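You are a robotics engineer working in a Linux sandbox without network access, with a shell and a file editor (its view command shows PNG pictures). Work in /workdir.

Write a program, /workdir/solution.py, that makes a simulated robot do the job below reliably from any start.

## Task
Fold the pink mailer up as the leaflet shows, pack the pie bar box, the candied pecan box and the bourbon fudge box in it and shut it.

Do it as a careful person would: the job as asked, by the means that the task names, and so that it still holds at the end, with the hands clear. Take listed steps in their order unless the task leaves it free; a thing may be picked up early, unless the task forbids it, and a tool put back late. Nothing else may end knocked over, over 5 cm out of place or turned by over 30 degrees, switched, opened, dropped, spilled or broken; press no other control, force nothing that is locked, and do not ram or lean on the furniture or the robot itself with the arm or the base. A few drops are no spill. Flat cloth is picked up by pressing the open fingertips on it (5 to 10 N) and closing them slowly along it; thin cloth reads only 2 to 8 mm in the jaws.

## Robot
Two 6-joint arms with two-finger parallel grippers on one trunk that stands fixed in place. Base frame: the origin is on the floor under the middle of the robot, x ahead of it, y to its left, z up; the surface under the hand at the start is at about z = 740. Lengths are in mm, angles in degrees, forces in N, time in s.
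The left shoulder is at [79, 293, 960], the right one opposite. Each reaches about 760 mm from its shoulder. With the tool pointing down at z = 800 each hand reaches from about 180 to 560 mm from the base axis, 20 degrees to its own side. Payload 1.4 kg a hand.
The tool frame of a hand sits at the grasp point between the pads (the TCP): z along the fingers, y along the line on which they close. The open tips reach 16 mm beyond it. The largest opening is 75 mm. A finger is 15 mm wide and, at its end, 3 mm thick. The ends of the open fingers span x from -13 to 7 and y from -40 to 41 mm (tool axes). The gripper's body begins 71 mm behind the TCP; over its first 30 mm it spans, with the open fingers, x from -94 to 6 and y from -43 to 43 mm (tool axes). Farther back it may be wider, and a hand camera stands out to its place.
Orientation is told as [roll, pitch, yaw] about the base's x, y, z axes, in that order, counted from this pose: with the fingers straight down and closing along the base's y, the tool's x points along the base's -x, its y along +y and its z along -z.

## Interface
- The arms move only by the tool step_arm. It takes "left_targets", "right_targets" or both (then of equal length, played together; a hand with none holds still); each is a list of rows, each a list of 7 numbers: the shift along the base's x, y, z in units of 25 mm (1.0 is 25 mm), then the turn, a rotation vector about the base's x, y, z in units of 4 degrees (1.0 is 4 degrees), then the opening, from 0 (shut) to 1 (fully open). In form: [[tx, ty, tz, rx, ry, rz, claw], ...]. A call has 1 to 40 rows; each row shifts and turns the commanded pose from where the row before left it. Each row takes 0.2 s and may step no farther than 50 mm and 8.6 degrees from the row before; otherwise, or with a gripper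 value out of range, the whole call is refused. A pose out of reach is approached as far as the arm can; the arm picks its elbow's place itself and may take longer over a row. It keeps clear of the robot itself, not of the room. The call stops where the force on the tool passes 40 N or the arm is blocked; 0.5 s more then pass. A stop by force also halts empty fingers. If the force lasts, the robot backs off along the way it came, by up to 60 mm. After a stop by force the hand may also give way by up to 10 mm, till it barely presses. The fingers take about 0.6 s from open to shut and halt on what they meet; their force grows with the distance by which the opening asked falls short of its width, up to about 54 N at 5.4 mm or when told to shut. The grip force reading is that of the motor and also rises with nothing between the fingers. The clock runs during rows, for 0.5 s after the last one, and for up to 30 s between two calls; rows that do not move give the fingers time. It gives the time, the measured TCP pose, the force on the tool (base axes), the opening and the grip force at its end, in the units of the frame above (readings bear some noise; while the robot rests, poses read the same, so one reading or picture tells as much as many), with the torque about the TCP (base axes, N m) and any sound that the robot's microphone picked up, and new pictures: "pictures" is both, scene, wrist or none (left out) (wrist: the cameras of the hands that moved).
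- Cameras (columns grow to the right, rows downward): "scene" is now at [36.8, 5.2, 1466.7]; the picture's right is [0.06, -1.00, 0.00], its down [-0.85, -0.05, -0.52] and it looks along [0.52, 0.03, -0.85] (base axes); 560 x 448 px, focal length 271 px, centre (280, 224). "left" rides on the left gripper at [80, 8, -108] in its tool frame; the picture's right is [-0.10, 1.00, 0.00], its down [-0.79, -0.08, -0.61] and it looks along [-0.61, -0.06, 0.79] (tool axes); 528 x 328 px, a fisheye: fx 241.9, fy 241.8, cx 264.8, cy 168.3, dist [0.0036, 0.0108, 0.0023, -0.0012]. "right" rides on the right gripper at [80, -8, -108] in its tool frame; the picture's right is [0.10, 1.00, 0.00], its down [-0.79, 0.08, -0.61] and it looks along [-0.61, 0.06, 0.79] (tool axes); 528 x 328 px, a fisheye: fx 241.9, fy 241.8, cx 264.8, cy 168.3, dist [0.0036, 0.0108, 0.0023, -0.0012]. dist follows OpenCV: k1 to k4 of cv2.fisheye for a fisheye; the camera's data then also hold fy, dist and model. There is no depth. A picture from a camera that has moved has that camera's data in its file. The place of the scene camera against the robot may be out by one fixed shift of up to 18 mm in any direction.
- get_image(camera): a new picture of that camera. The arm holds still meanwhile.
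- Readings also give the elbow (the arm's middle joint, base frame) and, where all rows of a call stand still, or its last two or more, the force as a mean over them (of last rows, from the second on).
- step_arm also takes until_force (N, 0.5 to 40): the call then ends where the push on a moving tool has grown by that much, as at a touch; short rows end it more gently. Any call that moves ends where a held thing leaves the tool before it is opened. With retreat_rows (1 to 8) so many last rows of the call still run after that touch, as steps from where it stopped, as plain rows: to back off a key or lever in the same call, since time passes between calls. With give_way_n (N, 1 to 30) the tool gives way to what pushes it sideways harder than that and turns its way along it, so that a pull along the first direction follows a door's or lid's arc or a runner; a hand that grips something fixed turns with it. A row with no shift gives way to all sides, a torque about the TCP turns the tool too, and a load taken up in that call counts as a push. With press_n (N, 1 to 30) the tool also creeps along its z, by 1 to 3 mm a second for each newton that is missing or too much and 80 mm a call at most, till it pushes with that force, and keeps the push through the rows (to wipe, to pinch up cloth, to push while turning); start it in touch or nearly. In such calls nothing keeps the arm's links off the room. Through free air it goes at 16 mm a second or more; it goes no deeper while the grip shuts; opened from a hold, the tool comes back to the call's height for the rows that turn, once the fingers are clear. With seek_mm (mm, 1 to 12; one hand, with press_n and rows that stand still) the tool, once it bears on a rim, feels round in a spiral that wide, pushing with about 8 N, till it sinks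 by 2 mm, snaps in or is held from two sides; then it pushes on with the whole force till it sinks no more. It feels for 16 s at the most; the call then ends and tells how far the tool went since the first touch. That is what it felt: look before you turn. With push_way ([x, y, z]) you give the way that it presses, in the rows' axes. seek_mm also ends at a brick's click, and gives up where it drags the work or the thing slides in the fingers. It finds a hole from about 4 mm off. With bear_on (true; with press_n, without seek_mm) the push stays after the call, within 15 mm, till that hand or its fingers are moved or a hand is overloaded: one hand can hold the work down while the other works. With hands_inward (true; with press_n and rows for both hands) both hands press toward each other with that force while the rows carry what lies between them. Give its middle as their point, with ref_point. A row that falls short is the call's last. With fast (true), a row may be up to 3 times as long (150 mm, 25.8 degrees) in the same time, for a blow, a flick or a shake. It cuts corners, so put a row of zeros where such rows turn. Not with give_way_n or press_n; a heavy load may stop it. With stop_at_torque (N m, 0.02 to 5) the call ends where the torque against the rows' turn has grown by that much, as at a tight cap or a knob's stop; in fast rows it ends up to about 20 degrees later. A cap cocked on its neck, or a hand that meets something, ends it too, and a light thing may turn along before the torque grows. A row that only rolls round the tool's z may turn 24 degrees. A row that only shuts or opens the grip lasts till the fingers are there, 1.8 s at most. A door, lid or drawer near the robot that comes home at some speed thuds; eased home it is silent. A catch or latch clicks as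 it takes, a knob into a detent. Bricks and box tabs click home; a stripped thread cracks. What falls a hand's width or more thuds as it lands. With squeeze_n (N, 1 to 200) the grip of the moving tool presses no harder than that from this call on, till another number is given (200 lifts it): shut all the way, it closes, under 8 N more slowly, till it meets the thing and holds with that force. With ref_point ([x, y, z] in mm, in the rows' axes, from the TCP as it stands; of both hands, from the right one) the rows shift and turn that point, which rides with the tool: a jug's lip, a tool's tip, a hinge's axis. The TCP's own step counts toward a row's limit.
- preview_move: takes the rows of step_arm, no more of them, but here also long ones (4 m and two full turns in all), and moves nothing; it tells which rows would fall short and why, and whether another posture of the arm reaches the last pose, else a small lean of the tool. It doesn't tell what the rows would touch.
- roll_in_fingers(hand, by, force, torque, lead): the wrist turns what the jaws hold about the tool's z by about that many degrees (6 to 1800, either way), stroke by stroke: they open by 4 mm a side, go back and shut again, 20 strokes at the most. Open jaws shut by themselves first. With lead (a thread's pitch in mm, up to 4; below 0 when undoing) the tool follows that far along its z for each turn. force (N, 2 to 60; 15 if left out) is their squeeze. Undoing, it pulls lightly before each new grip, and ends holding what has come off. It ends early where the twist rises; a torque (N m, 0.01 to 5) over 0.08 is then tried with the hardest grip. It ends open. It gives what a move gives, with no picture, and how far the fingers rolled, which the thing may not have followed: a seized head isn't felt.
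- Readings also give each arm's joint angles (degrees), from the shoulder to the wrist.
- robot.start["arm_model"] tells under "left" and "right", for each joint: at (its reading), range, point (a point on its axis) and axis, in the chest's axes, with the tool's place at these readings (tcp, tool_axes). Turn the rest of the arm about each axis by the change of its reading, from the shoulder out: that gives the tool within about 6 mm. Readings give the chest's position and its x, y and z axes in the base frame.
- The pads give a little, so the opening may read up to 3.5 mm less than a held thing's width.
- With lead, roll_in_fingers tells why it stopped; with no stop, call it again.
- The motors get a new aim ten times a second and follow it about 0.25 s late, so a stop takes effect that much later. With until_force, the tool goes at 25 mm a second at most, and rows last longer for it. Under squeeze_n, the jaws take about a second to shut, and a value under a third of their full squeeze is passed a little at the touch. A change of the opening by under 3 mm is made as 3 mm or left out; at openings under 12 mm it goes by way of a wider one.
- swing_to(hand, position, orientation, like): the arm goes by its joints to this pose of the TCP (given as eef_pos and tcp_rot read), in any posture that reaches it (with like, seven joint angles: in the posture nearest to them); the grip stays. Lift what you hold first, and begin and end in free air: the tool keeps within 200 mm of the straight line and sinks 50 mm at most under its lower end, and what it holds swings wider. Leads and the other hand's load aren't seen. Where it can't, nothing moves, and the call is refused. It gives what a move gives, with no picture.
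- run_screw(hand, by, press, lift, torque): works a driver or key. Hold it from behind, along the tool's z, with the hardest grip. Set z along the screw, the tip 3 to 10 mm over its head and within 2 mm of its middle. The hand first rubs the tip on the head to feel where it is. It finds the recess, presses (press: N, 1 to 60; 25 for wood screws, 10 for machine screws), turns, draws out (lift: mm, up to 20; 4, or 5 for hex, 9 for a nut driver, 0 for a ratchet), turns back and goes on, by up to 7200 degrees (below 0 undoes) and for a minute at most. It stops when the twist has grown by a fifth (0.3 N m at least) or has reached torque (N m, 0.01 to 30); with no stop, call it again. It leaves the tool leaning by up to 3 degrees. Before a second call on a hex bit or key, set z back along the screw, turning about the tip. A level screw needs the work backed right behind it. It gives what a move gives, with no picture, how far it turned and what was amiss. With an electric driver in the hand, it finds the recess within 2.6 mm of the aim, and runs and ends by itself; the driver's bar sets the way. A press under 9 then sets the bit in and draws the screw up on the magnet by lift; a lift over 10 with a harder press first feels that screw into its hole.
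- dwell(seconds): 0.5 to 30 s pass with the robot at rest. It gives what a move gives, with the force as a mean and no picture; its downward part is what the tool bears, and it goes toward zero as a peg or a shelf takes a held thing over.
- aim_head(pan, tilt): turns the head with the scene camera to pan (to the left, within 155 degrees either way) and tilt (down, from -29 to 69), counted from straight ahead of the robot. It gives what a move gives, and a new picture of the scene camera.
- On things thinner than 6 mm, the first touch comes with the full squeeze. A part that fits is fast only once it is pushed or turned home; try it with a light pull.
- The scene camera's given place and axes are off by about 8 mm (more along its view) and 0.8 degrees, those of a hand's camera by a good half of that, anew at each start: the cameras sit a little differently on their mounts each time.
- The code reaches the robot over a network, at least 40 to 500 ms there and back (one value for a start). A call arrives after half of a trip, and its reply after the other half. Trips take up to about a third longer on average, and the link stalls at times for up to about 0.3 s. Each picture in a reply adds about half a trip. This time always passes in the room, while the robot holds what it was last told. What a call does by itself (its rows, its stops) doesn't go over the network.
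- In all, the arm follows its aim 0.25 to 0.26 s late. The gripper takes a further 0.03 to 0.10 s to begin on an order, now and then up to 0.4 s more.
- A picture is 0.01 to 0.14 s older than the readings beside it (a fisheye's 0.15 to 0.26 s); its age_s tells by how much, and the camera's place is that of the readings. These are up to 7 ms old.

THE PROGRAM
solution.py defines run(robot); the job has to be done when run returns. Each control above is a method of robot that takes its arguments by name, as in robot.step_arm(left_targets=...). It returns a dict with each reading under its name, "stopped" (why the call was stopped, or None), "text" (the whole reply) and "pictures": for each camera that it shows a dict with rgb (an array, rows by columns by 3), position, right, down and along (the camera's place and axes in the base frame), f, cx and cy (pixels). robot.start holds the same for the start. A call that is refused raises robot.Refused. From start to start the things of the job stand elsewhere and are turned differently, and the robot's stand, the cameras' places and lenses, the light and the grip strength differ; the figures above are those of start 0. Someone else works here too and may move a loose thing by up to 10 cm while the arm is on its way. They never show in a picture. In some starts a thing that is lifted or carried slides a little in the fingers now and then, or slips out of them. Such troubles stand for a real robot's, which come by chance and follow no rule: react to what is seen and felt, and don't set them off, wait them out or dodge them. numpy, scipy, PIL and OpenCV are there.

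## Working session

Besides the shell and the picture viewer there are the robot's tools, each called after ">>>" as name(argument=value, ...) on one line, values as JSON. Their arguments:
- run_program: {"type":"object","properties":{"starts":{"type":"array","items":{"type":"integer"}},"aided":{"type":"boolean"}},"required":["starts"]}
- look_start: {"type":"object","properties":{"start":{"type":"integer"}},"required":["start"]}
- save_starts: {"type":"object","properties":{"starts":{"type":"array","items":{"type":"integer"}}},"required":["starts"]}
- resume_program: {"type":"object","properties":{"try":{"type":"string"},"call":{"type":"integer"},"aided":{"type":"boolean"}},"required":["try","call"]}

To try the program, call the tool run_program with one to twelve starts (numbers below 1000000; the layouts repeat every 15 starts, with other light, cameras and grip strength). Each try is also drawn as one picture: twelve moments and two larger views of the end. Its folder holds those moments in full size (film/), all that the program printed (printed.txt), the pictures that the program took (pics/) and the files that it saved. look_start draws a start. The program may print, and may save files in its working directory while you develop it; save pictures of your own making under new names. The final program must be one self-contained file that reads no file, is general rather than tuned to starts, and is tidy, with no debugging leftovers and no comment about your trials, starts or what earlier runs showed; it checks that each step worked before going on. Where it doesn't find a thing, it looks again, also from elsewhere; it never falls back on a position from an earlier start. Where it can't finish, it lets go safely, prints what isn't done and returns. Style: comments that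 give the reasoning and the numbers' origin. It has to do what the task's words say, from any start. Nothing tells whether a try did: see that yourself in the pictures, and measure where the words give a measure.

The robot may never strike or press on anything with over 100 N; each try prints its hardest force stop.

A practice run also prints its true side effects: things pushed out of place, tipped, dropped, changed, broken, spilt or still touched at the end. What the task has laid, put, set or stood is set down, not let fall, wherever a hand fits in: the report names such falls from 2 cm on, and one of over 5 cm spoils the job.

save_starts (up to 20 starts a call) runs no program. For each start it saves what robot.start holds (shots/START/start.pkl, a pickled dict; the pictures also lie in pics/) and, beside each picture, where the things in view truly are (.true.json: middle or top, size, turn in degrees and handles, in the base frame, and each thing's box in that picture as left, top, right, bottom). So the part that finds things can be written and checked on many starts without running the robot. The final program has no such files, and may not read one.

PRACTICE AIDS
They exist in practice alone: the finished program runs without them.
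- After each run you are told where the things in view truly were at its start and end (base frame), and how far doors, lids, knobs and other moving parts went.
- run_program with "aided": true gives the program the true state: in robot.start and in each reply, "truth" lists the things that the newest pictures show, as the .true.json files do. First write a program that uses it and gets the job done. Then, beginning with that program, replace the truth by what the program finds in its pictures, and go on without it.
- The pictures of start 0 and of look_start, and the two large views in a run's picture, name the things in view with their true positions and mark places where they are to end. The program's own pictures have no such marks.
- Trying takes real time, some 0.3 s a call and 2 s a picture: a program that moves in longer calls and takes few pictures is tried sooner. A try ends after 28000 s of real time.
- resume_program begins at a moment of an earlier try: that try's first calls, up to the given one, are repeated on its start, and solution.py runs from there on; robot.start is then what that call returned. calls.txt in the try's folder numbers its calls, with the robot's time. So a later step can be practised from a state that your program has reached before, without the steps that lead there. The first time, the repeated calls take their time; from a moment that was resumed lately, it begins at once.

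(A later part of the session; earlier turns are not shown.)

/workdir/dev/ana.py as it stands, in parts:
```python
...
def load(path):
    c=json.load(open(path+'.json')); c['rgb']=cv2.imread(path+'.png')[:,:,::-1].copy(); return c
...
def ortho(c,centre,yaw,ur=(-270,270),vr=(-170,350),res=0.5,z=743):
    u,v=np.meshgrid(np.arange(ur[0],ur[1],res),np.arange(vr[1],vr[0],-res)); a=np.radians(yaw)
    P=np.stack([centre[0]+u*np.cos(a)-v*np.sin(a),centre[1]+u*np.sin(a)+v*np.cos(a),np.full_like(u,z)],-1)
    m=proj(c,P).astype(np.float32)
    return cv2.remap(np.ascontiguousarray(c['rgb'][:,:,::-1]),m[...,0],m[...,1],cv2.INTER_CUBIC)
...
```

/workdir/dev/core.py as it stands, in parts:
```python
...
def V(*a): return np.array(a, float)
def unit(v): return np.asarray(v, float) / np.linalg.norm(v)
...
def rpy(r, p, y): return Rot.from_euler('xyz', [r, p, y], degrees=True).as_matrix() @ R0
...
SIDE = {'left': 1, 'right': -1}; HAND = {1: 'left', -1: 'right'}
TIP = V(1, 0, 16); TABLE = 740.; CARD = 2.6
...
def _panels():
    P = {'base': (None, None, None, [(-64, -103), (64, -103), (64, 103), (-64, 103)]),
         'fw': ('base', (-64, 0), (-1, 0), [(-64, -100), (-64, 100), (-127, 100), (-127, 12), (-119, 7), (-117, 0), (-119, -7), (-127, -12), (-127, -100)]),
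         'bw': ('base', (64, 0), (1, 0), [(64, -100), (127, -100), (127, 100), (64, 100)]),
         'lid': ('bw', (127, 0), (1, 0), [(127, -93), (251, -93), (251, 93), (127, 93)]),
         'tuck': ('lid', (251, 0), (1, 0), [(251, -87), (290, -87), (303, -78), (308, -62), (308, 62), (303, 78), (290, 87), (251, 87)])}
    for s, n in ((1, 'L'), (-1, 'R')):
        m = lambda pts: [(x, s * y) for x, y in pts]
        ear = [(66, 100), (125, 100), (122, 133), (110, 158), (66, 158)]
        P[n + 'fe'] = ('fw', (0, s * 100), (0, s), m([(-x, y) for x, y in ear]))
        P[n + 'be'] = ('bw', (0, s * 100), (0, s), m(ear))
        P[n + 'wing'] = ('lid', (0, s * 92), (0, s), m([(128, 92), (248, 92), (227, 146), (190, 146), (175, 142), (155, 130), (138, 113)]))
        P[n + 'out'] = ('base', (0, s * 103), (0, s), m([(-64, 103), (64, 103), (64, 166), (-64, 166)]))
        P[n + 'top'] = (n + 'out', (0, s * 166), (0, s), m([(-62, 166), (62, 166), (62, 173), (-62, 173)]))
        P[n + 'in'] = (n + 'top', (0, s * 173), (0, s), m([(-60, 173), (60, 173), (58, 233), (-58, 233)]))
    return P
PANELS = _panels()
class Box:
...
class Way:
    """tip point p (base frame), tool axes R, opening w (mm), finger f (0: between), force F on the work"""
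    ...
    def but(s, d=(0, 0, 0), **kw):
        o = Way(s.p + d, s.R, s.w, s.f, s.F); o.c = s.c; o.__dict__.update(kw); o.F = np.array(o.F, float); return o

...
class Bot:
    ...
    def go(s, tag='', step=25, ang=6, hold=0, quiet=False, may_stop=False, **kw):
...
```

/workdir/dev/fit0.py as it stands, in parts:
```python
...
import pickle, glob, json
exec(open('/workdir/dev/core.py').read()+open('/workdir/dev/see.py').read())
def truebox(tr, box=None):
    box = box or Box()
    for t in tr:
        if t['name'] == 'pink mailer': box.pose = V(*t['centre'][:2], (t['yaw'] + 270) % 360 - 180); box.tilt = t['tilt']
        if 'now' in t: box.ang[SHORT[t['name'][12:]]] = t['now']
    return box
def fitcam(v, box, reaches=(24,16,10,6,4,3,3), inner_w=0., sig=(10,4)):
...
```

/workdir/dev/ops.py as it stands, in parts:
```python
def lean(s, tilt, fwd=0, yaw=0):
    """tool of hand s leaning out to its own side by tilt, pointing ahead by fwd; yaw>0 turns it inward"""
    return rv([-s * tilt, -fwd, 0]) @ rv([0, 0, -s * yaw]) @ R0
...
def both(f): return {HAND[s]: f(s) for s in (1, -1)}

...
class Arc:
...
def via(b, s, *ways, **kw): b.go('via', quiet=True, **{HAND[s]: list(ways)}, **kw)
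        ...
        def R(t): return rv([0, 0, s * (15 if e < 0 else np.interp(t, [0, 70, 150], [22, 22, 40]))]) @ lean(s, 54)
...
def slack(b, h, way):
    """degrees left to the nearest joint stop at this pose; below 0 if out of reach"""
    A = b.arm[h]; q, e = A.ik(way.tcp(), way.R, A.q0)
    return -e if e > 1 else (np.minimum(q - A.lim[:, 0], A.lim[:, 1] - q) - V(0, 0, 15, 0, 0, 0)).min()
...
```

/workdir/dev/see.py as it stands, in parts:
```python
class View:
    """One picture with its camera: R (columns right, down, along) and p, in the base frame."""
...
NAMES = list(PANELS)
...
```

View /workdir/tmp/a.png

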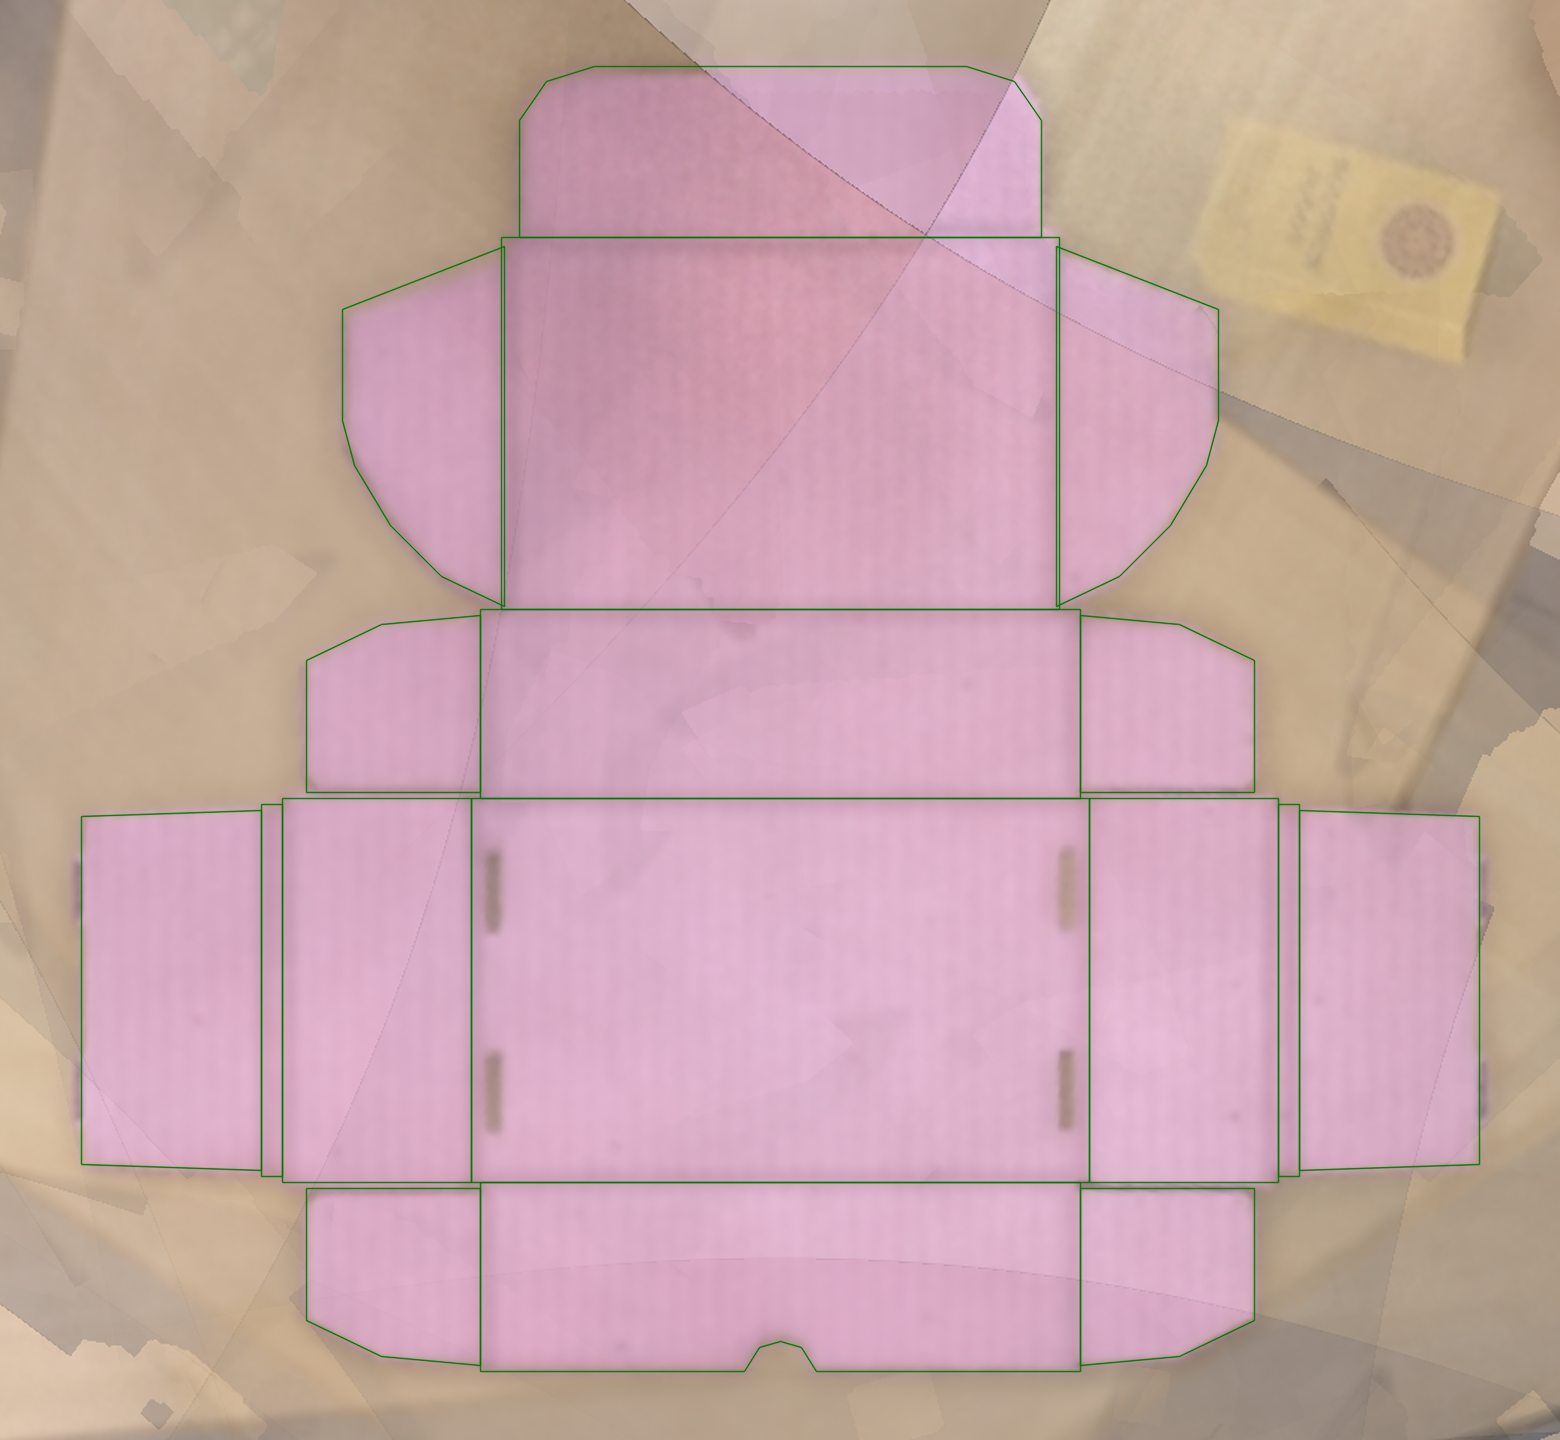

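```bash
cd /workdir; cat > tmp/f2.py <<'E'
exec(open('dev/fit0.py').read())
im=np.load('tmp/ortho.npy')[...,::-1].astype(np.float32); L=np.log(im+12); m=(L[...,0]+L[...,2])/2-L[...,1]
def samp(img,P): return cv2.remap(img,((260-P[...,1])*2).astype(np.float32),((330-P[...,0])*2).astype(np.float32),cv2.INTER_LINEAR)
for n in NAMES:
    poly=np.array(PANELS[n][3],float); c=poly.mean(0); o=n+': '
    for a,b in zip(poly,np.roll(poly,-1,0)):
        e=unit(b-a); nn=V(e[1],-e[0]); nn*=np.sign(nn@(a-c)); s=np.arange(-5,5.01,.25); r=[]
        for T in ((.1,.3),(.7,.9)):
            P=a+np.linspace(*T,12)[:,None,None]*(b-a)+s[None,:,None]*nn
            p=samp(m,P).mean(0)
            if p[0]-p[-1]>.12: r.append(round(np.interp(-(p[0]+p[-1])/2,-p,s),1))
        if r: o+=f'{tuple(a.astype(int).tolist())}{np.array(r)} '
    print(o)
for name,P,s in (('Y',lambda s:np.stack([np.linspace(-50,50,30)[:,None]+0*s,s+0*np.zeros((30,1))],-1),(103,166,173,-103,-166,-173)),('X',lambda s:np.stack([s+0*np.zeros((30,1)),np.linspace(-70,70,30)[:,None]+0*s],-1),(-64,64,127,251))):
    for c in s:
        t=c+np.arange(-3,3.01,.1); p=samp(L[...,1].copy(),P(t)).mean(0); print(name,c,round(t[p.argmin()],1),end='; ')
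E
python3 tmp/f2.py
```

```text
base: 
fw: (-127, 100)[-0.1 -0.2] (-119, 7)[-0.3 -0.8] (-117, 0)[-0.9 -0.2] (-127, -12)[-0.2 -0.1] 
bw: 
lid: 
tuck: (251, -87)[0.1 0.3] (290, -87)[0.9 2.3] (303, -78)[0.6 0.6] (308, -62)[-0.1 -1.4] (308, 62)[-0.5 -0.2] (303, 78)[0.2 0.2] (290, 87)[0.4 0.2] 
Lfe: (-125, 100)[0.1 0.7] (-122, 133)[0.6 0. ] (-110, 158)[0.6 0.4] 
Lbe: (125, 100)[-0.3  0.4] (122, 133)[ 0.3 -0.3] (110, 158)[0.9 0.6] 
Lwing: (248, 92)[-2.5 -1.8] (227, 146)[-0.6 -0.7] (190, 146)[0.  0.5] (175, 142)[-0.1 -0.3] (155, 130)[0.  0.7] (138, 113)[1.2] 
Lout: 
Ltop: (62, 166)[-0.1 -1. ] (-62, 173)[-0.4  0.3] 
Lin: (60, 173)[0.9 0.3] (58, 233)[2. 2.] (-58, 233)[1.  1.4] 
Rfe: (-125, -100)[0.1 0.6] (-122, -133)[ 0.5 -0.2] (-110, -158)[0.6 0.5] 
Rbe: (125, -100)[0.1 0.6] (122, -133)[ 0.6 -0.2] (110, -158)[0.8 0.8] 
Rwing: (248, -92)[-0.9 -0.1] (227, -146)[-0.3 -0.2] (190, -146)[-0.   0.3] (175, -142)[-0.3 -0.5] (155, -130)[-0.   0.4] (138, -113)[1.] 
Rout: 
Rtop: (62, -166)[ 0.1 -0.8] (-62, -173)[-0.4  0.1] 
Rin: (60, -173)[1.2 0.7] (58, -233)[1.9 1.7] (-58, -233)[0.8 1.3] 
Y 103 101.5; Y 166 164.0; Y 173 171.5; Y -103 -101.0; Y -166 -163.5; Y -173 -170.0; X -64 -62.5; X 64 64.0; X 127 125.5; X 251 248.0; 
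```

```bash
cd /workdir; python3 - <<'E'
s=open('dev/core.py').read()
s=s.replace("[(128, 92), (248, 92), (227, 146), (190, 146), (175, 142), (155, 130), (138, 113)]","[(128, 92), (246.5, 92), (226, 145.5), (190, 146), (175, 142), (155, 130), (137.5, 113.5)]")
s=s.replace("[(-60, 173), (60, 173), (58, 233), (-58, 233)]","[(-61, 173), (61, 173), (59.5, 233.5), (-59.5, 233.5)]")
s=s.replace("(122, 133), (110, 158), (66, 158)]","(122.5, 133), (110, 158.4), (66, 158.4)]")
open('dev/core.py','w').write(s)
E
cat > dev/e38.py <<'E'
def job(b):
    b.blind = 1; rng = np.random.default_rng(1)
    park = lambda s: Way((330, s * 420, 900), lean(s, 10, 10), 75)
    b.go('park', pictures='both', **both(park))
    for s in (1, -1):
        h = HAND[s]; k = 0
        while k < 26:
            yaw = rng.choice([0, 0, 0, 45, 90]); R = lean(s, rng.uniform(-3, 62), rng.uniform(0, 32), yaw)
            w = Way((rng.uniform(320, 470), s * rng.uniform(-50, 200), 740 + rng.uniform(45, 120) + yaw * .5), R, rng.choice([0, 44, 75]))
            if slack(b, h, w) < 22: continue
            k += 1; b.go('pose', quiet=True, step=40, ang=8, hold=2, pictures='wrist', **{h: w})
        for tilt in (10, 40):
            w = Way((400, s * 60, 743), lean(s, tilt, 15))
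            via(b, s, w.but(40 * UP), hold=2, pictures='wrist')
            for F in ((0, 0, -2), (0, 0, -8), (0, 0, -16), (3, 0, -16), (-3, 0, -16), (0, 3, -16), (0, -3, -16), (0, 0, -3)):
                b.go('load', quiet=True, step=8, hold=2, pictures='wrist', may_stop=True, **{h: w.but(F=F)})
            via(b, s, w.but(40 * UP), hold=2, pictures='wrist')
        via(b, s, park(s), pictures='scene')
E
./mk e38 10
```

```text
  ! 70 pose r PLATE 19@5 /8
time 213
```

>>> run_program(starts=[10,4,12,0], aided=true)

```text
start 10: the program ran to its end; ended at 207 s after 95 calls; force stops 0; side effects: none; picture: runs/071_start10/film.png
truly, at the start (base frame, mm): pink mailer middle [403.0, 2.0, 741.0], turned -95.0 degrees; pie bar box middle [452.0, 451.0, 750.0], turned -39.0 degrees; pink mailer inside top [407.0, 2.0, 743.0], turned -95.0 degrees; candied pecan box middle [526.0, 282.0, 750.0], turned -170.0 degrees; bourbon fudge box middle [488.0, -385.0, 750.0], turned -78.0 degrees; pink mailer left front ear middle [320.0, 139.0, 741.0], turned to -0.0 degrees (shut 90.0, open 0.0); pink mailer left inner wall middle [421.0, 206.0, 741.0], turned to 0.0 degrees (shut 90.0, open 0.0); pink mailer left wall top middle [418.0, 171.0, 741.0], turned to 0.0 degrees (shut 90.0, open 0.0); pink mailer left outer wall middle [415.0, 137.0, 741.0], turned to 0.0 degrees (shut 90.0, open 0.0); pink mailer right front ear middle [297.0, -117.0, 741.0], turned to -0.0 degrees (shut 90.0, open 0.0); pink mailer front wall middle [308.0, 11.0, 741.0], turned to 0.0 degrees (shut 90.0, open 0.0); pink mailer left back ear middle [508.0, 122.0, 741.0], turned to 0.0 degrees (shut 90.0, open 0.0); pink mailer right outer wall middle [390.0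, -132.0, 741.0], turned to 0.0 degrees (shut 90.0, open 0.0); pink mailer right wall top middle [387.0, -167.0, 741.0], turned to 0.0 degrees (shut 90.0, open 0.0); pink mailer right inner wall middle [384.0, -201.0, 741.0], turned to 0.0 degrees (shut 90.0, open 0.0); pink mailer back wall middle [498.0, -7.0, 741.0], turned to -0.0 degrees (shut 90.0, open 0.0)
truly, at the end (base frame, mm): pink mailer middle [405.0, 6.0, 741.0], turned -95.0 degrees; pie bar box middle [452.0, 451.0, 750.0], turned -39.0 degrees; pink mailer inside top [409.0, 5.0, 743.0], turned -95.0 degrees; candied pecan box middle [526.0, 282.0, 750.0], turned -170.0 degrees; bourbon fudge box middle [488.0, -385.0, 750.0], turned -78.0 degrees; pink mailer right inner wall middle [386.0, -198.0, 742.0], turned to -0.0 degrees (shut 90.0, open 0.0); pink mailer left inner wall middle [424.0, 209.0, 742.0], turned to -0.0 degrees (shut 90.0, open 0.0); pink mailer right wall top middle [389.0, -163.0, 742.0], turned to -0.0 degrees (shut 90.0, open 0.0); pink mailer left wall top middle [420.0, 175.0, 742.0], turned to -0.0 degrees (shut 90.0, open 0.0); pink mailer left front ear middle [323.0, 142.0, 742.0], turned to 0.0 degrees (shut 90.0, open 0.0); pink mailer left outer wall middle [417.0, 140.0, 742.0], turned to 0.0 degrees (shut 90.0, open 0.0); pink mailer right outer wall middle [392.0, -129.0, 742.0], turned to 0.0 degrees (shut 90.0, open 0.0); pink mailer right front ear middle [299.0, -114.0, 742.0], turned to 0.0 degrees (shut 90.0, open 0.0); pink mailer right back ear middle [487.0, -131.0, 742.0], turned to 0.0 degrees (shut 90.0, open 0.0); pink mailer left back ear middle [510.0, 125.0, 742.0], turned to 0.0 degrees (shut 90.0, open 0.0); pink mailer right lid wing middle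 [584.0, -127.0, 742.0], turned to 0.0 degrees (shut 90.0, open 0.0)
truly, parts that move: pink mailer left front ear turns from 90 (shut) to 0 (open) degrees: -0 at the start, -0 to -0 on the way, 0 at the end; pink mailer left inner wall turns from 90 (shut) to 0 (open) degrees: 0 at the start, 0 to 0 on the way, -0 at the end; pink mailer left wall top turns from 90 (shut) to 0 (open) degrees: 0 at the start, 0 to 0 on the way, -0 at the end; pink mailer left outer wall turns from 90 (shut) to 0 (open) degrees: 0 at the start, 0 to 0.1 on the way, 0 at the end; pink mailer right front ear turns from 90 (shut) to 0 (open) degrees: -0 at the start, -0 to -0 on the way, 0 at the end; pink mailer front wall turns from 90 (shut) to 0 (open) degrees: 0 at the start, 0 to 0.1 on the way, 0.1 at the end; pink mailer left back ear turns from 90 (shut) to 0 (open) degrees: 0 at the start, 0 to 0 on the way, 0 at the end; pink mailer right outer wall turns from 90 (shut) to 0 (open) degrees: 0 at the start, 0 to 0 on the way, 0 at the end
1 park l[-111,411,160]F[-3,-1,-0] r[-39,-428,160]F[-3,2,-1] M403,2,-5

start 4: the program ran to its end; ended at 204 s after 95 calls; force stops 0; side effects: none; picture: runs/071_start4/film.png
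truly, at the start (base frame, mm): pink mailer middle [428.0, -13.0, 741.0], turned -130.0 degrees; pie bar box middle [386.0, 239.0, 750.0], turned -38.0 degrees; pink mailer inside top [431.0, -16.0, 743.0], turned -130.0 degrees; candied pecan box middle [382.0, 495.0, 750.0], turned 92.0 degrees; bourbon fudge box middle [528.0, -297.0, 750.0], turned 78.0 degrees; pink mailer front wall middle [355.0, 48.0, 741.0], turned to 0.0 degrees (shut 90.0, open 0.0); pink mailer left front ear middle [437.0, 146.0, 741.0], turned to -0.0 degrees (shut 90.0, open 0.0); pink mailer right front ear middle [273.0, -52.0, 741.0], turned to -0.0 degrees (shut 90.0, open 0.0); pink mailer left outer wall middle [514.0, 91.0, 741.0], turned to 0.0 degrees (shut 90.0, open 0.0); pink mailer left wall top middle [536.0, 118.0, 741.0], turned to 0.0 degrees (shut 90.0, open 0.0); pink mailer left inner wall middle [558.0, 144.0, 741.0], turned to 0.0 degrees (shut 90.0, open 0.0); pink mailer right lid wing middle [502.0, -224.0, 741.0], turned to 0.0 degrees (shut 90.0, open 0.0); pink mailer right outer wall middle [342.0, -117.0, 741.0], turned to 0.0 degrees (shut 90.0, open 0.0); pink mailer right back ear middle [419.0, -172.0, 741.0], turned to 0.0 degrees (shut 90.0, open 0.0); pink mailer right inner wall middle [298.0, -171.0, 741.0], turned to 0.0 degrees (shut 90.0, open 0.0); pink mailer right wall top middle [320.0, -144.0, 741.0], turned to 0.0 degrees (shut 90.0, open 0.0)
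truly, at the end (base frame, mm): pink mailer middle [431.0, -10.0, 741.0], turned -129.0 degrees; pie bar box middle [386.0, 239.0, 750.0], turned -38.0 degrees; pink mailer inside top [434.0, -13.0, 743.0], turned -129.0 degrees; candied pecan box middle [382.0, 495.0, 750.0], turned 92.0 degrees; bourbon fudge box middle [529.0, -299.0, 750.0], turned 79.0 degrees; pink mailer right inner wall middle [301.0, -168.0, 742.0], turned to -0.0 degrees (shut 90.0, open 0.0); pink mailer right lid wing middle [505.0, -221.0, 742.0], turned to 0.1 degrees (shut 90.0, open 0.0); pink mailer right back ear middle [422.0, -170.0, 742.0], turned to 0.0 degrees (shut 90.0, open 0.0); pink mailer right wall top middle [323.0, -141.0, 742.0], turned to -0.0 degrees (shut 90.0, open 0.0); pink mailer left front ear middle [440.0, 149.0, 742.0], turned to 0.0 degrees (shut 90.0, open 0.0); pink mailer right outer wall middle [345.0, -115.0, 742.0], turned to 0.0 degrees (shut 90.0, open 0.0); pink mailer left inner wall middle [561.0, 147.0, 742.0], turned to -0.0 degrees (shut 90.0, open 0.0); pink mailer left wall top middle [539.0, 121.0, 742.0], turned to -0.0 degrees (shut 90.0, open 0.0); pink mailer front wall middle [358.0, 50.0, 742.0], turned to 0.1 degrees (shut 90.0, open 0.0); pink mailer right front ear middle [277.0, -50.0, 742.0], turned to 0.0 degrees (shut 90.0, open 0.0); pink mailer left outer wall middle [517.0, 94.0, 742.0], turned to 0.0 degrees (shut 90.0, open 0.0)
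truly, parts that move: pink mailer front wall turns from 90 (shut) to 0 (open) degrees: 0 at the start, 0 to 0.1 on the way, 0.1 at the end; pink mailer left front ear turns from 90 (shut) to 0 (open) degrees: -0 at the start, -0 to -0 on the way, 0 at the end; pink mailer right front ear turns from 90 (shut) to 0 (open) degrees: -0 at the start, -0 to -0 on the way, 0 at the end; pink mailer left outer wall turns from 90 (shut) to 0 (open) degrees: 0 at the start, 0 to 0.1 on the way, 0 at the end; pink mailer left wall top turns from 90 (shut) to 0 (open) degrees: 0 at the start, 0 to 0 on the way, -0 at the end; pink mailer left inner wall turns from 90 (shut) to 0 (open) degrees: 0 at the start, 0 to 0 on the way, -0 at the end; pink mailer right lid wing turns from 90 (shut) to 0 (open) degrees: 0 at the start, 0 to 0.1 on the way, 0.1 at the end; pink mailer right outer wall turns from 90 (shut) to 0 (open) degrees: 0 at the start, 0 to 0 on the way, 0 at the end
1 park l[-356,269,160]F[-1,-2,0] r[186,-374,160]F[3,-2,1] M428,-13,-40

start 12: the program ran to its end; ended at 206 s after 95 calls; force stops 0; side effects: none; picture: runs/071_start12/film.png
truly, at the start (base frame, mm): pink mailer middle [363.0, -15.0, 741.0], turned -134.0 degrees; pie bar box middle [307.0, 307.0, 750.0], turned -144.0 degrees; pink mailer inside top [366.0, -18.0, 743.0], turned -134.0 degrees; candied pecan box middle [537.0, 256.0, 750.0], turned 6.0 degrees; bourbon fudge box middle [426.0, -349.0, 750.0], turned 167.0 degrees; pink mailer left front ear middle [384.0, 143.0, 741.0], turned to -0.0 degrees (shut 90.0, open 0.0); pink mailer front wall middle [294.0, 51.0, 741.0], turned to 0.0 degrees (shut 90.0, open 0.0); pink mailer right outer wall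 middle [270.0, -113.0, 741.0], turned to 0.0 degrees (shut 90.0, open 0.0); pink mailer right front ear middle [206.0, -43.0, 741.0], turned to -0.0 degrees (shut 90.0, open 0.0); pink mailer right wall top middle [246.0, -138.0, 741.0], turned to 0.0 degrees (shut 90.0, open 0.0); pink mailer right inner wall middle [222.0, -163.0, 741.0], turned to 0.0 degrees (shut 90.0, open 0.0); pink mailer right back ear middle [343.0, -173.0, 741.0], turned to 0.0 degrees (shut 90.0, open 0.0); pink mailer left outer wall middle [456.0, 83.0, 741.0], turned to 0.0 degrees (shut 90.0, open 0.0); pink mailer left wall top middle [480.0, 108.0, 741.0], turned to 0.0 degrees (shut 90.0, open 0.0); pink mailer back wall middle [433.0, -81.0, 741.0], turned to -0.0 degrees (shut 90.0, open 0.0); pink mailer left inner wall middle [504.0, 133.0, 741.0], turned to 0.0 degrees (shut 90.0, open 0.0)
truly, at the end (base frame, mm): pink mailer middle [365.0, -20.0, 741.0], turned -134.0 degrees; pie bar box middle [307.0, 307.0, 750.0], turned -144.0 degrees; pink mailer inside top [368.0, -22.0, 743.0], turned -134.0 degrees; candied pecan box middle [537.0, 256.0, 750.0], turned 6.0 degrees; bourbon fudge box middle [426.0, -349.0, 750.0], turned 167.0 degrees; pink mailer right lid wing middle [422.0, -235.0, 742.0], turned to 0.0 degrees (shut 90.0, open 0.0); pink mailer right back ear middle [344.0, -178.0, 742.0], turned to 0.1 degrees (shut 90.0, open 0.0); pink mailer right inner wall middle [223.0, -167.0, 742.0], turned to -0.0 degrees (shut 90.0, open 0.0); pink mailer left front ear middle [386.0, 138.0, 742.0], turned to 0.0 degrees (shut 90.0, open 0.0); pink mailer right wall top middle [247.0, -142.0, 742.0], turned to -0.0 degrees (shut 90.0, open 0.0); pink mailer right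 outer wall middle [271.0, -117.0, 742.0], turned to 0.0 degrees (shut 90.0, open 0.0); pink mailer tuck flap middle [566.0, -214.0, 742.0], turned to 0.0 degrees (shut 90.0, open 0.0); pink mailer lid middle [501.0, -151.0, 742.0], turned to -0.0 degrees (shut 90.0, open 0.0); pink mailer left inner wall middle [506.0, 128.0, 742.0], turned to -0.0 degrees (shut 90.0, open 0.0); pink mailer back wall middle [434.0, -86.0, 742.0], turned to 0.0 degrees (shut 90.0, open 0.0); pink mailer left wall top middle [483.0, 103.0, 742.0], turned to -0.0 degrees (shut 90.0, open 0.0)
truly, parts that move: pink mailer left front ear turns from 90 (shut) to 0 (open) degrees: -0 at the start, -0 to -0 on the way, 0 at the end; pink mailer front wall turns from 90 (shut) to 0 (open) degrees: 0 at the start, 0 to 0.1 on the way, 0.1 at the end; pink mailer right outer wall turns from 90 (shut) to 0 (open) degrees: 0 at the start, 0 to 0 on the way, 0 at the end; pink mailer right front ear turns from 90 (shut) to 0 (open) degrees: -0 at the start, -0 to -0 on the way, -0 at the end; pink mailer right wall top turns from 90 (shut) to 0 (open) degrees: 0 at the start, 0 to 0 on the way, -0 at the end; pink mailer right inner wall turns from 90 (shut) to 0 (open) degrees: 0 at the start, 0 to 0 on the way, -0 at the end; pink mailer right back ear turns from 90 (shut) to 0 (open) degrees: 0 at the start, 0 to 0.1 on the way, 0.1 at the end; pink mailer left outer wall turns from 90 (shut) to 0 (open) degrees: 0 at the start, 0 to 0 on the way, 0 at the end
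1 park l[-328,289,161]F[-4,-3,-1] r[257,-315,160]F[-2,2,-2] M363,-15,-44

start 0: the program ran to its end; ended at 215 s after 95 calls; force stops 0; side effects: none; picture: runs/071_start0/film.png
truly, at the start (base frame, mm): pink mailer middle [470.0, 28.0, 741.0], turned 126.0 degrees; pie bar box middle [590.0, 273.0, 750.0], turned -43.0 degrees; pink mailer inside top [467.0, 26.0, 743.0], turned 126.0 degrees; candied pecan box middle [342.0, 393.0, 750.0], turned -176.0 degrees; bourbon fudge box middle [421.0, -357.0, 750.0], turned -54.0 degrees; pink mailer lid middle [317.0, -83.0, 741.0], turned to 0.0 degrees (shut 90.0, open 0.0); pink mailer right inner wall middle [351.0, 194.0, 741.0], turned to 0.0 degrees (shut 90.0, open 0.0); pink mailer right wall top middle [371.0, 166.0, 741.0], turned to 0.0 degrees (shut 90.0, open 0.0); pink mailer right outer wall middle [392.0, 138.0, 741.0], turned to 0.0 degrees (shut 90.0, open 0.0); pink mailer back wall middle [393.0, -28.0, 741.0], turned to -0.0 degrees (shut 90.0, open 0.0); pink mailer tuck flap middle [244.0, -136.0, 741.0], turned to -0.0 degrees (shut 90.0, open 0.0); pink mailer left lid wing middle [383.0, -177.0, 741.0], turned to 0.0 degrees (shut 90.0, open 0.0); pink mailer right back ear middle [319.0, 77.0, 741.0], turned to 0.0 degrees (shut 90.0, open 0.0); pink mailer right lid wing middle [248.0, 10.0, 741.0], turned to 0.0 degrees (shut 90.0, open 0.0); pink mailer right front ear middle [472.0, 187.0, 741.0], turned to -0.0 degrees (shut 90.0, open 0.0); pink mailer left back ear middle [469.0, -131.0, 741.0], turned to 0.0 degrees (shut 90.0, open 0.0)
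truly, at the end (base frame, mm): pink mailer middle [472.0, 26.0, 742.0], turned 126.0 degrees; pie bar box middle [590.0, 273.0, 750.0], turned -43.0 degrees; pink mailer inside top [469.0, 24.0, 743.0], turned 126.0 degrees; candied pecan box middle [342.0, 393.0, 750.0], turned -176.0 degrees; bourbon fudge box middle [421.0, -357.0, 750.0], turned -54.0 degrees; pink mailer right inner wall middle [352.0, 192.0, 742.0], turned to -0.0 degrees (shut 90.0, open 0.0); pink mailer left lid wing middle [385.0, -179.0, 742.0], turned to 0.1 degrees (shut 90.0, open 0.0); pink mailer right wall top middle [372.0, 164.0, 742.0], turned to -0.0 degrees (shut 90.0, open 0.0); pink mailer right front ear middle [473.0, 186.0, 742.0], turned to 0.0 degrees (shut 90.0, open 0.0); pink mailer right outer wall middle [393.0, 136.0, 742.0], turned to 0.0 degrees (shut 90.0, open 0.0); pink mailer tuck flap middle [245.0, -138.0, 742.0], turned to -0.0 degrees (shut 90.0, open 0.0); pink mailer left back ear middle [471.0, -133.0, 742.0], turned to 0.1 degrees (shut 90.0, open 0.0); pink mailer lid middle [318.0, -85.0, 742.0], turned to 0.0 degrees (shut 90.0, open 0.0); pink mailer right back ear middle [320.0, 75.0, 742.0], turned to 0.1 degrees (shut 90.0, open 0.0); pink mailer left inner wall middle [591.0, -139.0, 742.0], turned to -0.0 degrees (shut 90.0, open 0.0); pink mailer left wall top middle [571.0, -112.0, 742.0], turned to -0.0 degrees (shut 90.0, open 0.0)
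truly, parts that move: pink mailer lid turns from 90 (shut) to 0 (open) degrees: 0 at the start, 0 to 0.1 on the way, 0 at the end; pink mailer right inner wall turns from 90 (shut) to 0 (open) degrees: 0 at the start, 0 to 0 on the way, -0 at the end; pink mailer right wall top turns from 90 (shut) to 0 (open) degrees: 0 at the start, 0 to 0 on the way, -0 at the end; pink mailer right outer wall turns from 90 (shut) to 0 (open) degrees: 0 at the start, 0 to 0 on the way, 0 at the end; pink mailer back wall turns from 90 (shut) to 0 (open) degrees: -0 at the start, -0 to -0 on the way, -0 at the end; pink mailer tuck flap turns from 90 (shut) to 0 (open) degrees: -0 at the start, -0 to -0 on the way, -0 at the end; pink mailer left lid wing turns from 90 (shut) to 0 (open) degrees: 0 at the start, 0 to 0.1 on the way, 0.1 at the end; pink mailer right back ear turns from 90 (shut) to 0 (open) degrees: 0 at the start, 0 to 0.1 on the way, 0.1 at the end
1 park l[-117,-400,160]F[1,-0,0] r[378,279,160]F[-2,1,-0] M470,28,216
```

```bash
cd /workdir
cat > tmp/f3.py <<'E'
exec(open('dev/fit0.py').read())
import sys
out={}
for s in (10,4,12,0):
    st=pickle.load(open(f'shots/{s}/start.pkl','rb')); L=pickle.load(open(f'runs/071_start{s}/log.pkl','rb')); box=Box()
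    for r in L:
        truebox(r.get('truth',[]),box)
        for h in SIDE:
            if h not in r['pictures']: continue
            v=View(r['pictures'][h]); p0,Rr=v.p.copy(),v.R.copy()
            v.hidden|=cv2.dilate(cv2.morphologyEx((v.rgb[...,0]<75).astype(np.uint8),cv2.MORPH_OPEN,np.ones((5,5))),np.ones((7,7)))
            f=fitcam(v,box,sig=(15,6))
            if f and f['good']>.7 and f['n']>60:
                f.update(p=p0,R=Rr,q=np.array(r[h+'_joint angles']),F=np.array(r[h+'_ft_force']),T=np.array(r[h+'_ft_torque']),tag=r['tag'],call=r['n'],tcp=np.array(r[h+'_eef_pos']),rot=rpy(*r[h+'_tcp_rot']),cmd=r['cmd'][h])
                out.setdefault((s,h),[]).append(f)
pickle.dump(out,open('tmp/cal.pkl','wb'))
for k,F in out.items():
    print(k,len(F),np.mean([f['good'] for f in F]).round(2),'dp',np.mean([f['dp'] for f in F],0),np.std([f['dp'] for f in F],0),'dr',np.mean([f['dr'] for f in F],0),np.std([f['dr'] for f in F],0))
for f in out[10,'left'][-22:]:
    tip=f['tcp']+f['rot']@TIP; e=f['dp']+np.cross(np.radians(f['dr']),tip-f['p'])
    print(f['call'],f['tag'],f['n'],round(f['good'],2),f['F'],f['dp'],f['dr'],'tip',tip-V(0,0,740),e, np.sqrt(np.diag(np.linalg.inv(f['H']))))
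E
python3 tmp/f3.py
```

```text
(10, 'left') 47 0.87 dp [-0.8 -1.5  2.3] [3.1 4.  3.2] dr [-0.3  2.2  3.8] [0.6 1.2 0.5]
(10, 'right') 47 0.92 dp [ 0.6 -4.8  1.3] [2.5 3.  2.5] dr [-1.2  0.8  1.1] [0.5 0.4 0.3]
(4, 'left') 47 0.93 dp [ 0.6  5.1 -1.1] [2.  2.2 2.7] dr [ 1.9 -0.5 -0.6] [0.4 0.4 0.6]
(4, 'right') 47 0.95 dp [11.8 -0.8 -4.7] [2.  4.  2.8] dr [-2.1 -0.7  1.5] [0.4 0.5 0.5]
(12, 'left') 47 0.95 dp [ 4.   4.1 -4.9] [3.6 4.  4.4] dr [ 1.6 -2.8 -3.3] [0.5 1.  0.9]
(12, 'right') 47 0.92 dp [-4.4 -3.8  0.6] [1.5 2.4 1.9] dr [ 1.9 -0.8  1.3] [0.4 0.8 0.3]
(0, 'left') 47 0.91 dp [ 7.4  9.8 -3.1] [3.  3.4 3.3] dr [ 0.7  3.  -0.8] [1.1 0.6 0.3]
(0, 'right') 47 0.92 dp [1.8 5.5 0.2] [2.5 3.3 3.8] dr [-0.1  1.8 -2.3] [0.5 0.8 0.5]
26 pose 203 0.94 [-3.8 -0.7  0.5] [ 0.4 -4.3  7.2] [0.1 2.8 4.1] tip [393.9 191.1  68.1] [0.3 1.7 3.2] [1.  0.8 1.7 0.2 0.2 0.1]
27 pose 153 0.86 [-4.5  1.7  0.1] [1.5 1.8 1.2] [0.3 2.4 3.6] tip [453.8 -48.8  71.3] [ 1.  8. -3.] [1.4 4.3 1.1 0.6 0.3 0.5]
28 via 194 0.91 [ 2.5 -1.8 -0.1] [-0.  -4.5  0.4] [0.  1.2 4.1] tip [396.9  59.3  43.6] [-0.2  3.4 -2. ] [0.7 1.3 0.8 0.2 0.2 0.2]
29 load 175 0.8 [-0.1  1.1  8.6] [ 1.3 -3.9  1.7] [-0.1  1.1  4.3] tip [395.8  60.4   5.4] [ 1.4  4.  -0.3] [0.7 1.3 1.  0.1 0.2 0.2]
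30 load 175 0.81 [ 1.1 -0.2 13.8] [ 1.4 -3.9  2.3] [-0.3  1.   4.3] tip [395.5  60.7   4.6] [1.6 3.7 0.4] [0.6 1.3 1.  0.1 0.2 0.2]
31 load 175 0.8 [-0.9  0.3 20.3] [ 1.7 -4.9  3. ] [-0.4  0.9  4.3] tip [394.9  62.1   3.4] [2.1 2.4 1.6] [0.6 1.3 1.  0.1 0.2 0.2]
32 load 175 0.79 [-1.8 -0.4 20.4] [ 1.1 -5.   3.2] [-0.4  1.1  4.2] tip [396.2  62.4   3.6] [1.1 2.1 1.4] [0.6 1.3 1.  0.1 0.2 0.2]
33 load 181 0.77 [ 3.6  1.5 18. ] [ 4.6 -4.4  2.5] [-0.5  0.4  4.7] tip [391.   61.1   3. ] [6.1 3.2 2. ] [0.7 1.3 1.  0.1 0.2 0.2]
34 load 176 0.8 [ 1.1 -1.4 17.7] [ 2.5 -5.4  2.8] [-0.7  0.6  4.3] tip [393.6  63.3   3.2] [3.3 1.3 2. ] [0.6 1.3 1.  0.1 0.2 0.2]
35 load 177 0.81 [-0.3  2.7 18. ] [ 2.3 -3.2  3. ] [-0.2  1.   4.5] tip [394.1  59.6   3.8] [2.7 4.7 1.3] [0.6 1.3 0.9 0.1 0.2 0.2]
36 load 178 0.8 [-2.5  2.1  8.9] [ 1.6 -3.5  2. ] [-0.2  1.2  4.5] tip [395.5  59.7   5.3] [ 1.6  4.5 -0.2] [0.6 1.3 1.  0.1 0.2 0.2]
37 via 183 0.93 [ 0.5  0.  -2.3] [ 0.7 -2.7  0.2] [-0.1  1.3  4.4] tip [398.7  58.3  42.5] [ 0.6  5.5 -2.2] [0.7 1.2 0.8 0.2 0.2 0.2]
38 via 197 0.83 [-0.8  0.7  1.6] [-0.9 -2.9  5.4] [-0.1  3.3  3.5] tip [400.6  60.2  44.5] [-0.2  3.4 -0.6] [1.  0.9 1.1 0.1 0.2 0.2]
39 load 163 0.83 [-3.4  2.3  6.8] [ 0.9 -0.8  5.9] [-0.3  3.4  3.6] tip [397.1  59.    5.3] [1.6 5.3 0.1] [0.7 0.6 0.8 0.1 0.2 0.2]
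40 load 167 0.7 [0.1 1.3 9.1] [ 1.  -1.7  6.9] [-0.6  3.3  3.5] tip [396.8  60.1   3.7] [1.7 3.9 1.7] [1.1 0.9 1.3 0.2 0.2 0.2]
41 load 165 0.76 [ 1.1  0.8 16.4] [ 2.3 -2.6  7.2] [-0.9  3.   3.4] tip [395.6  61.5   2. ] [3.2 2.5 3. ] [0.9 0.7 1.  0.1 0.2 0.2]
42 load 164 0.77 [-3.   0.8 15.2] [ 0.6 -2.7  7.4] [-0.9  3.3  3.3] tip [397.4  61.5   2.7] [1.1 2.3 2.5] [0.9 0.7 1.  0.1 0.2 0.2]
43 load 164 0.76 [ 2.  -0.8 14.3] [ 3.2 -1.9  6.9] [-0.9  2.7  3.6] tip [393.6  60.6   1.8] [4.7 3.5 3.3] [0.9 0.7 1.1 0.1 0.2 0.2]
44 load 163 0.8 [ 0.1 -0.4 14.6] [ 2.1 -3.1  7. ] [-1.   2.8  3.3] tip [395.4  62.5   1.9] [3.  1.6 3.2] [0.8 0.7 0.9 0.1 0.2 0.2]
45 load 161 0.81 [ 2.1  2.3 15.3] [ 2.1 -1.1  6.5] [-0.9  3.1  3.6] tip [395.3  59.6   2.6] [3.2 4.5 2. ] [0.8 0.6 0.8 0.1 0.2 0.2]
46 load 161 0.78 [1.3 1.4 5.3] [ 1.  -0.6  5.9] [-0.5  3.5  3.5] tip [396.8  58.6   5.1] [1.7 5.2 0.2] [0.7 0.6 0.8 0.1 0.2 0.2]
47 via 199 0.85 [-0.3 -0.5 -1.6] [-0.3 -1.3  5. ] [-0.1  3.5  3.6] tip [397.2  59.7  43.7] [ 0.4  5.1 -1.3] [0.8 0.8 1.1 0.1 0.2 0.1]
```

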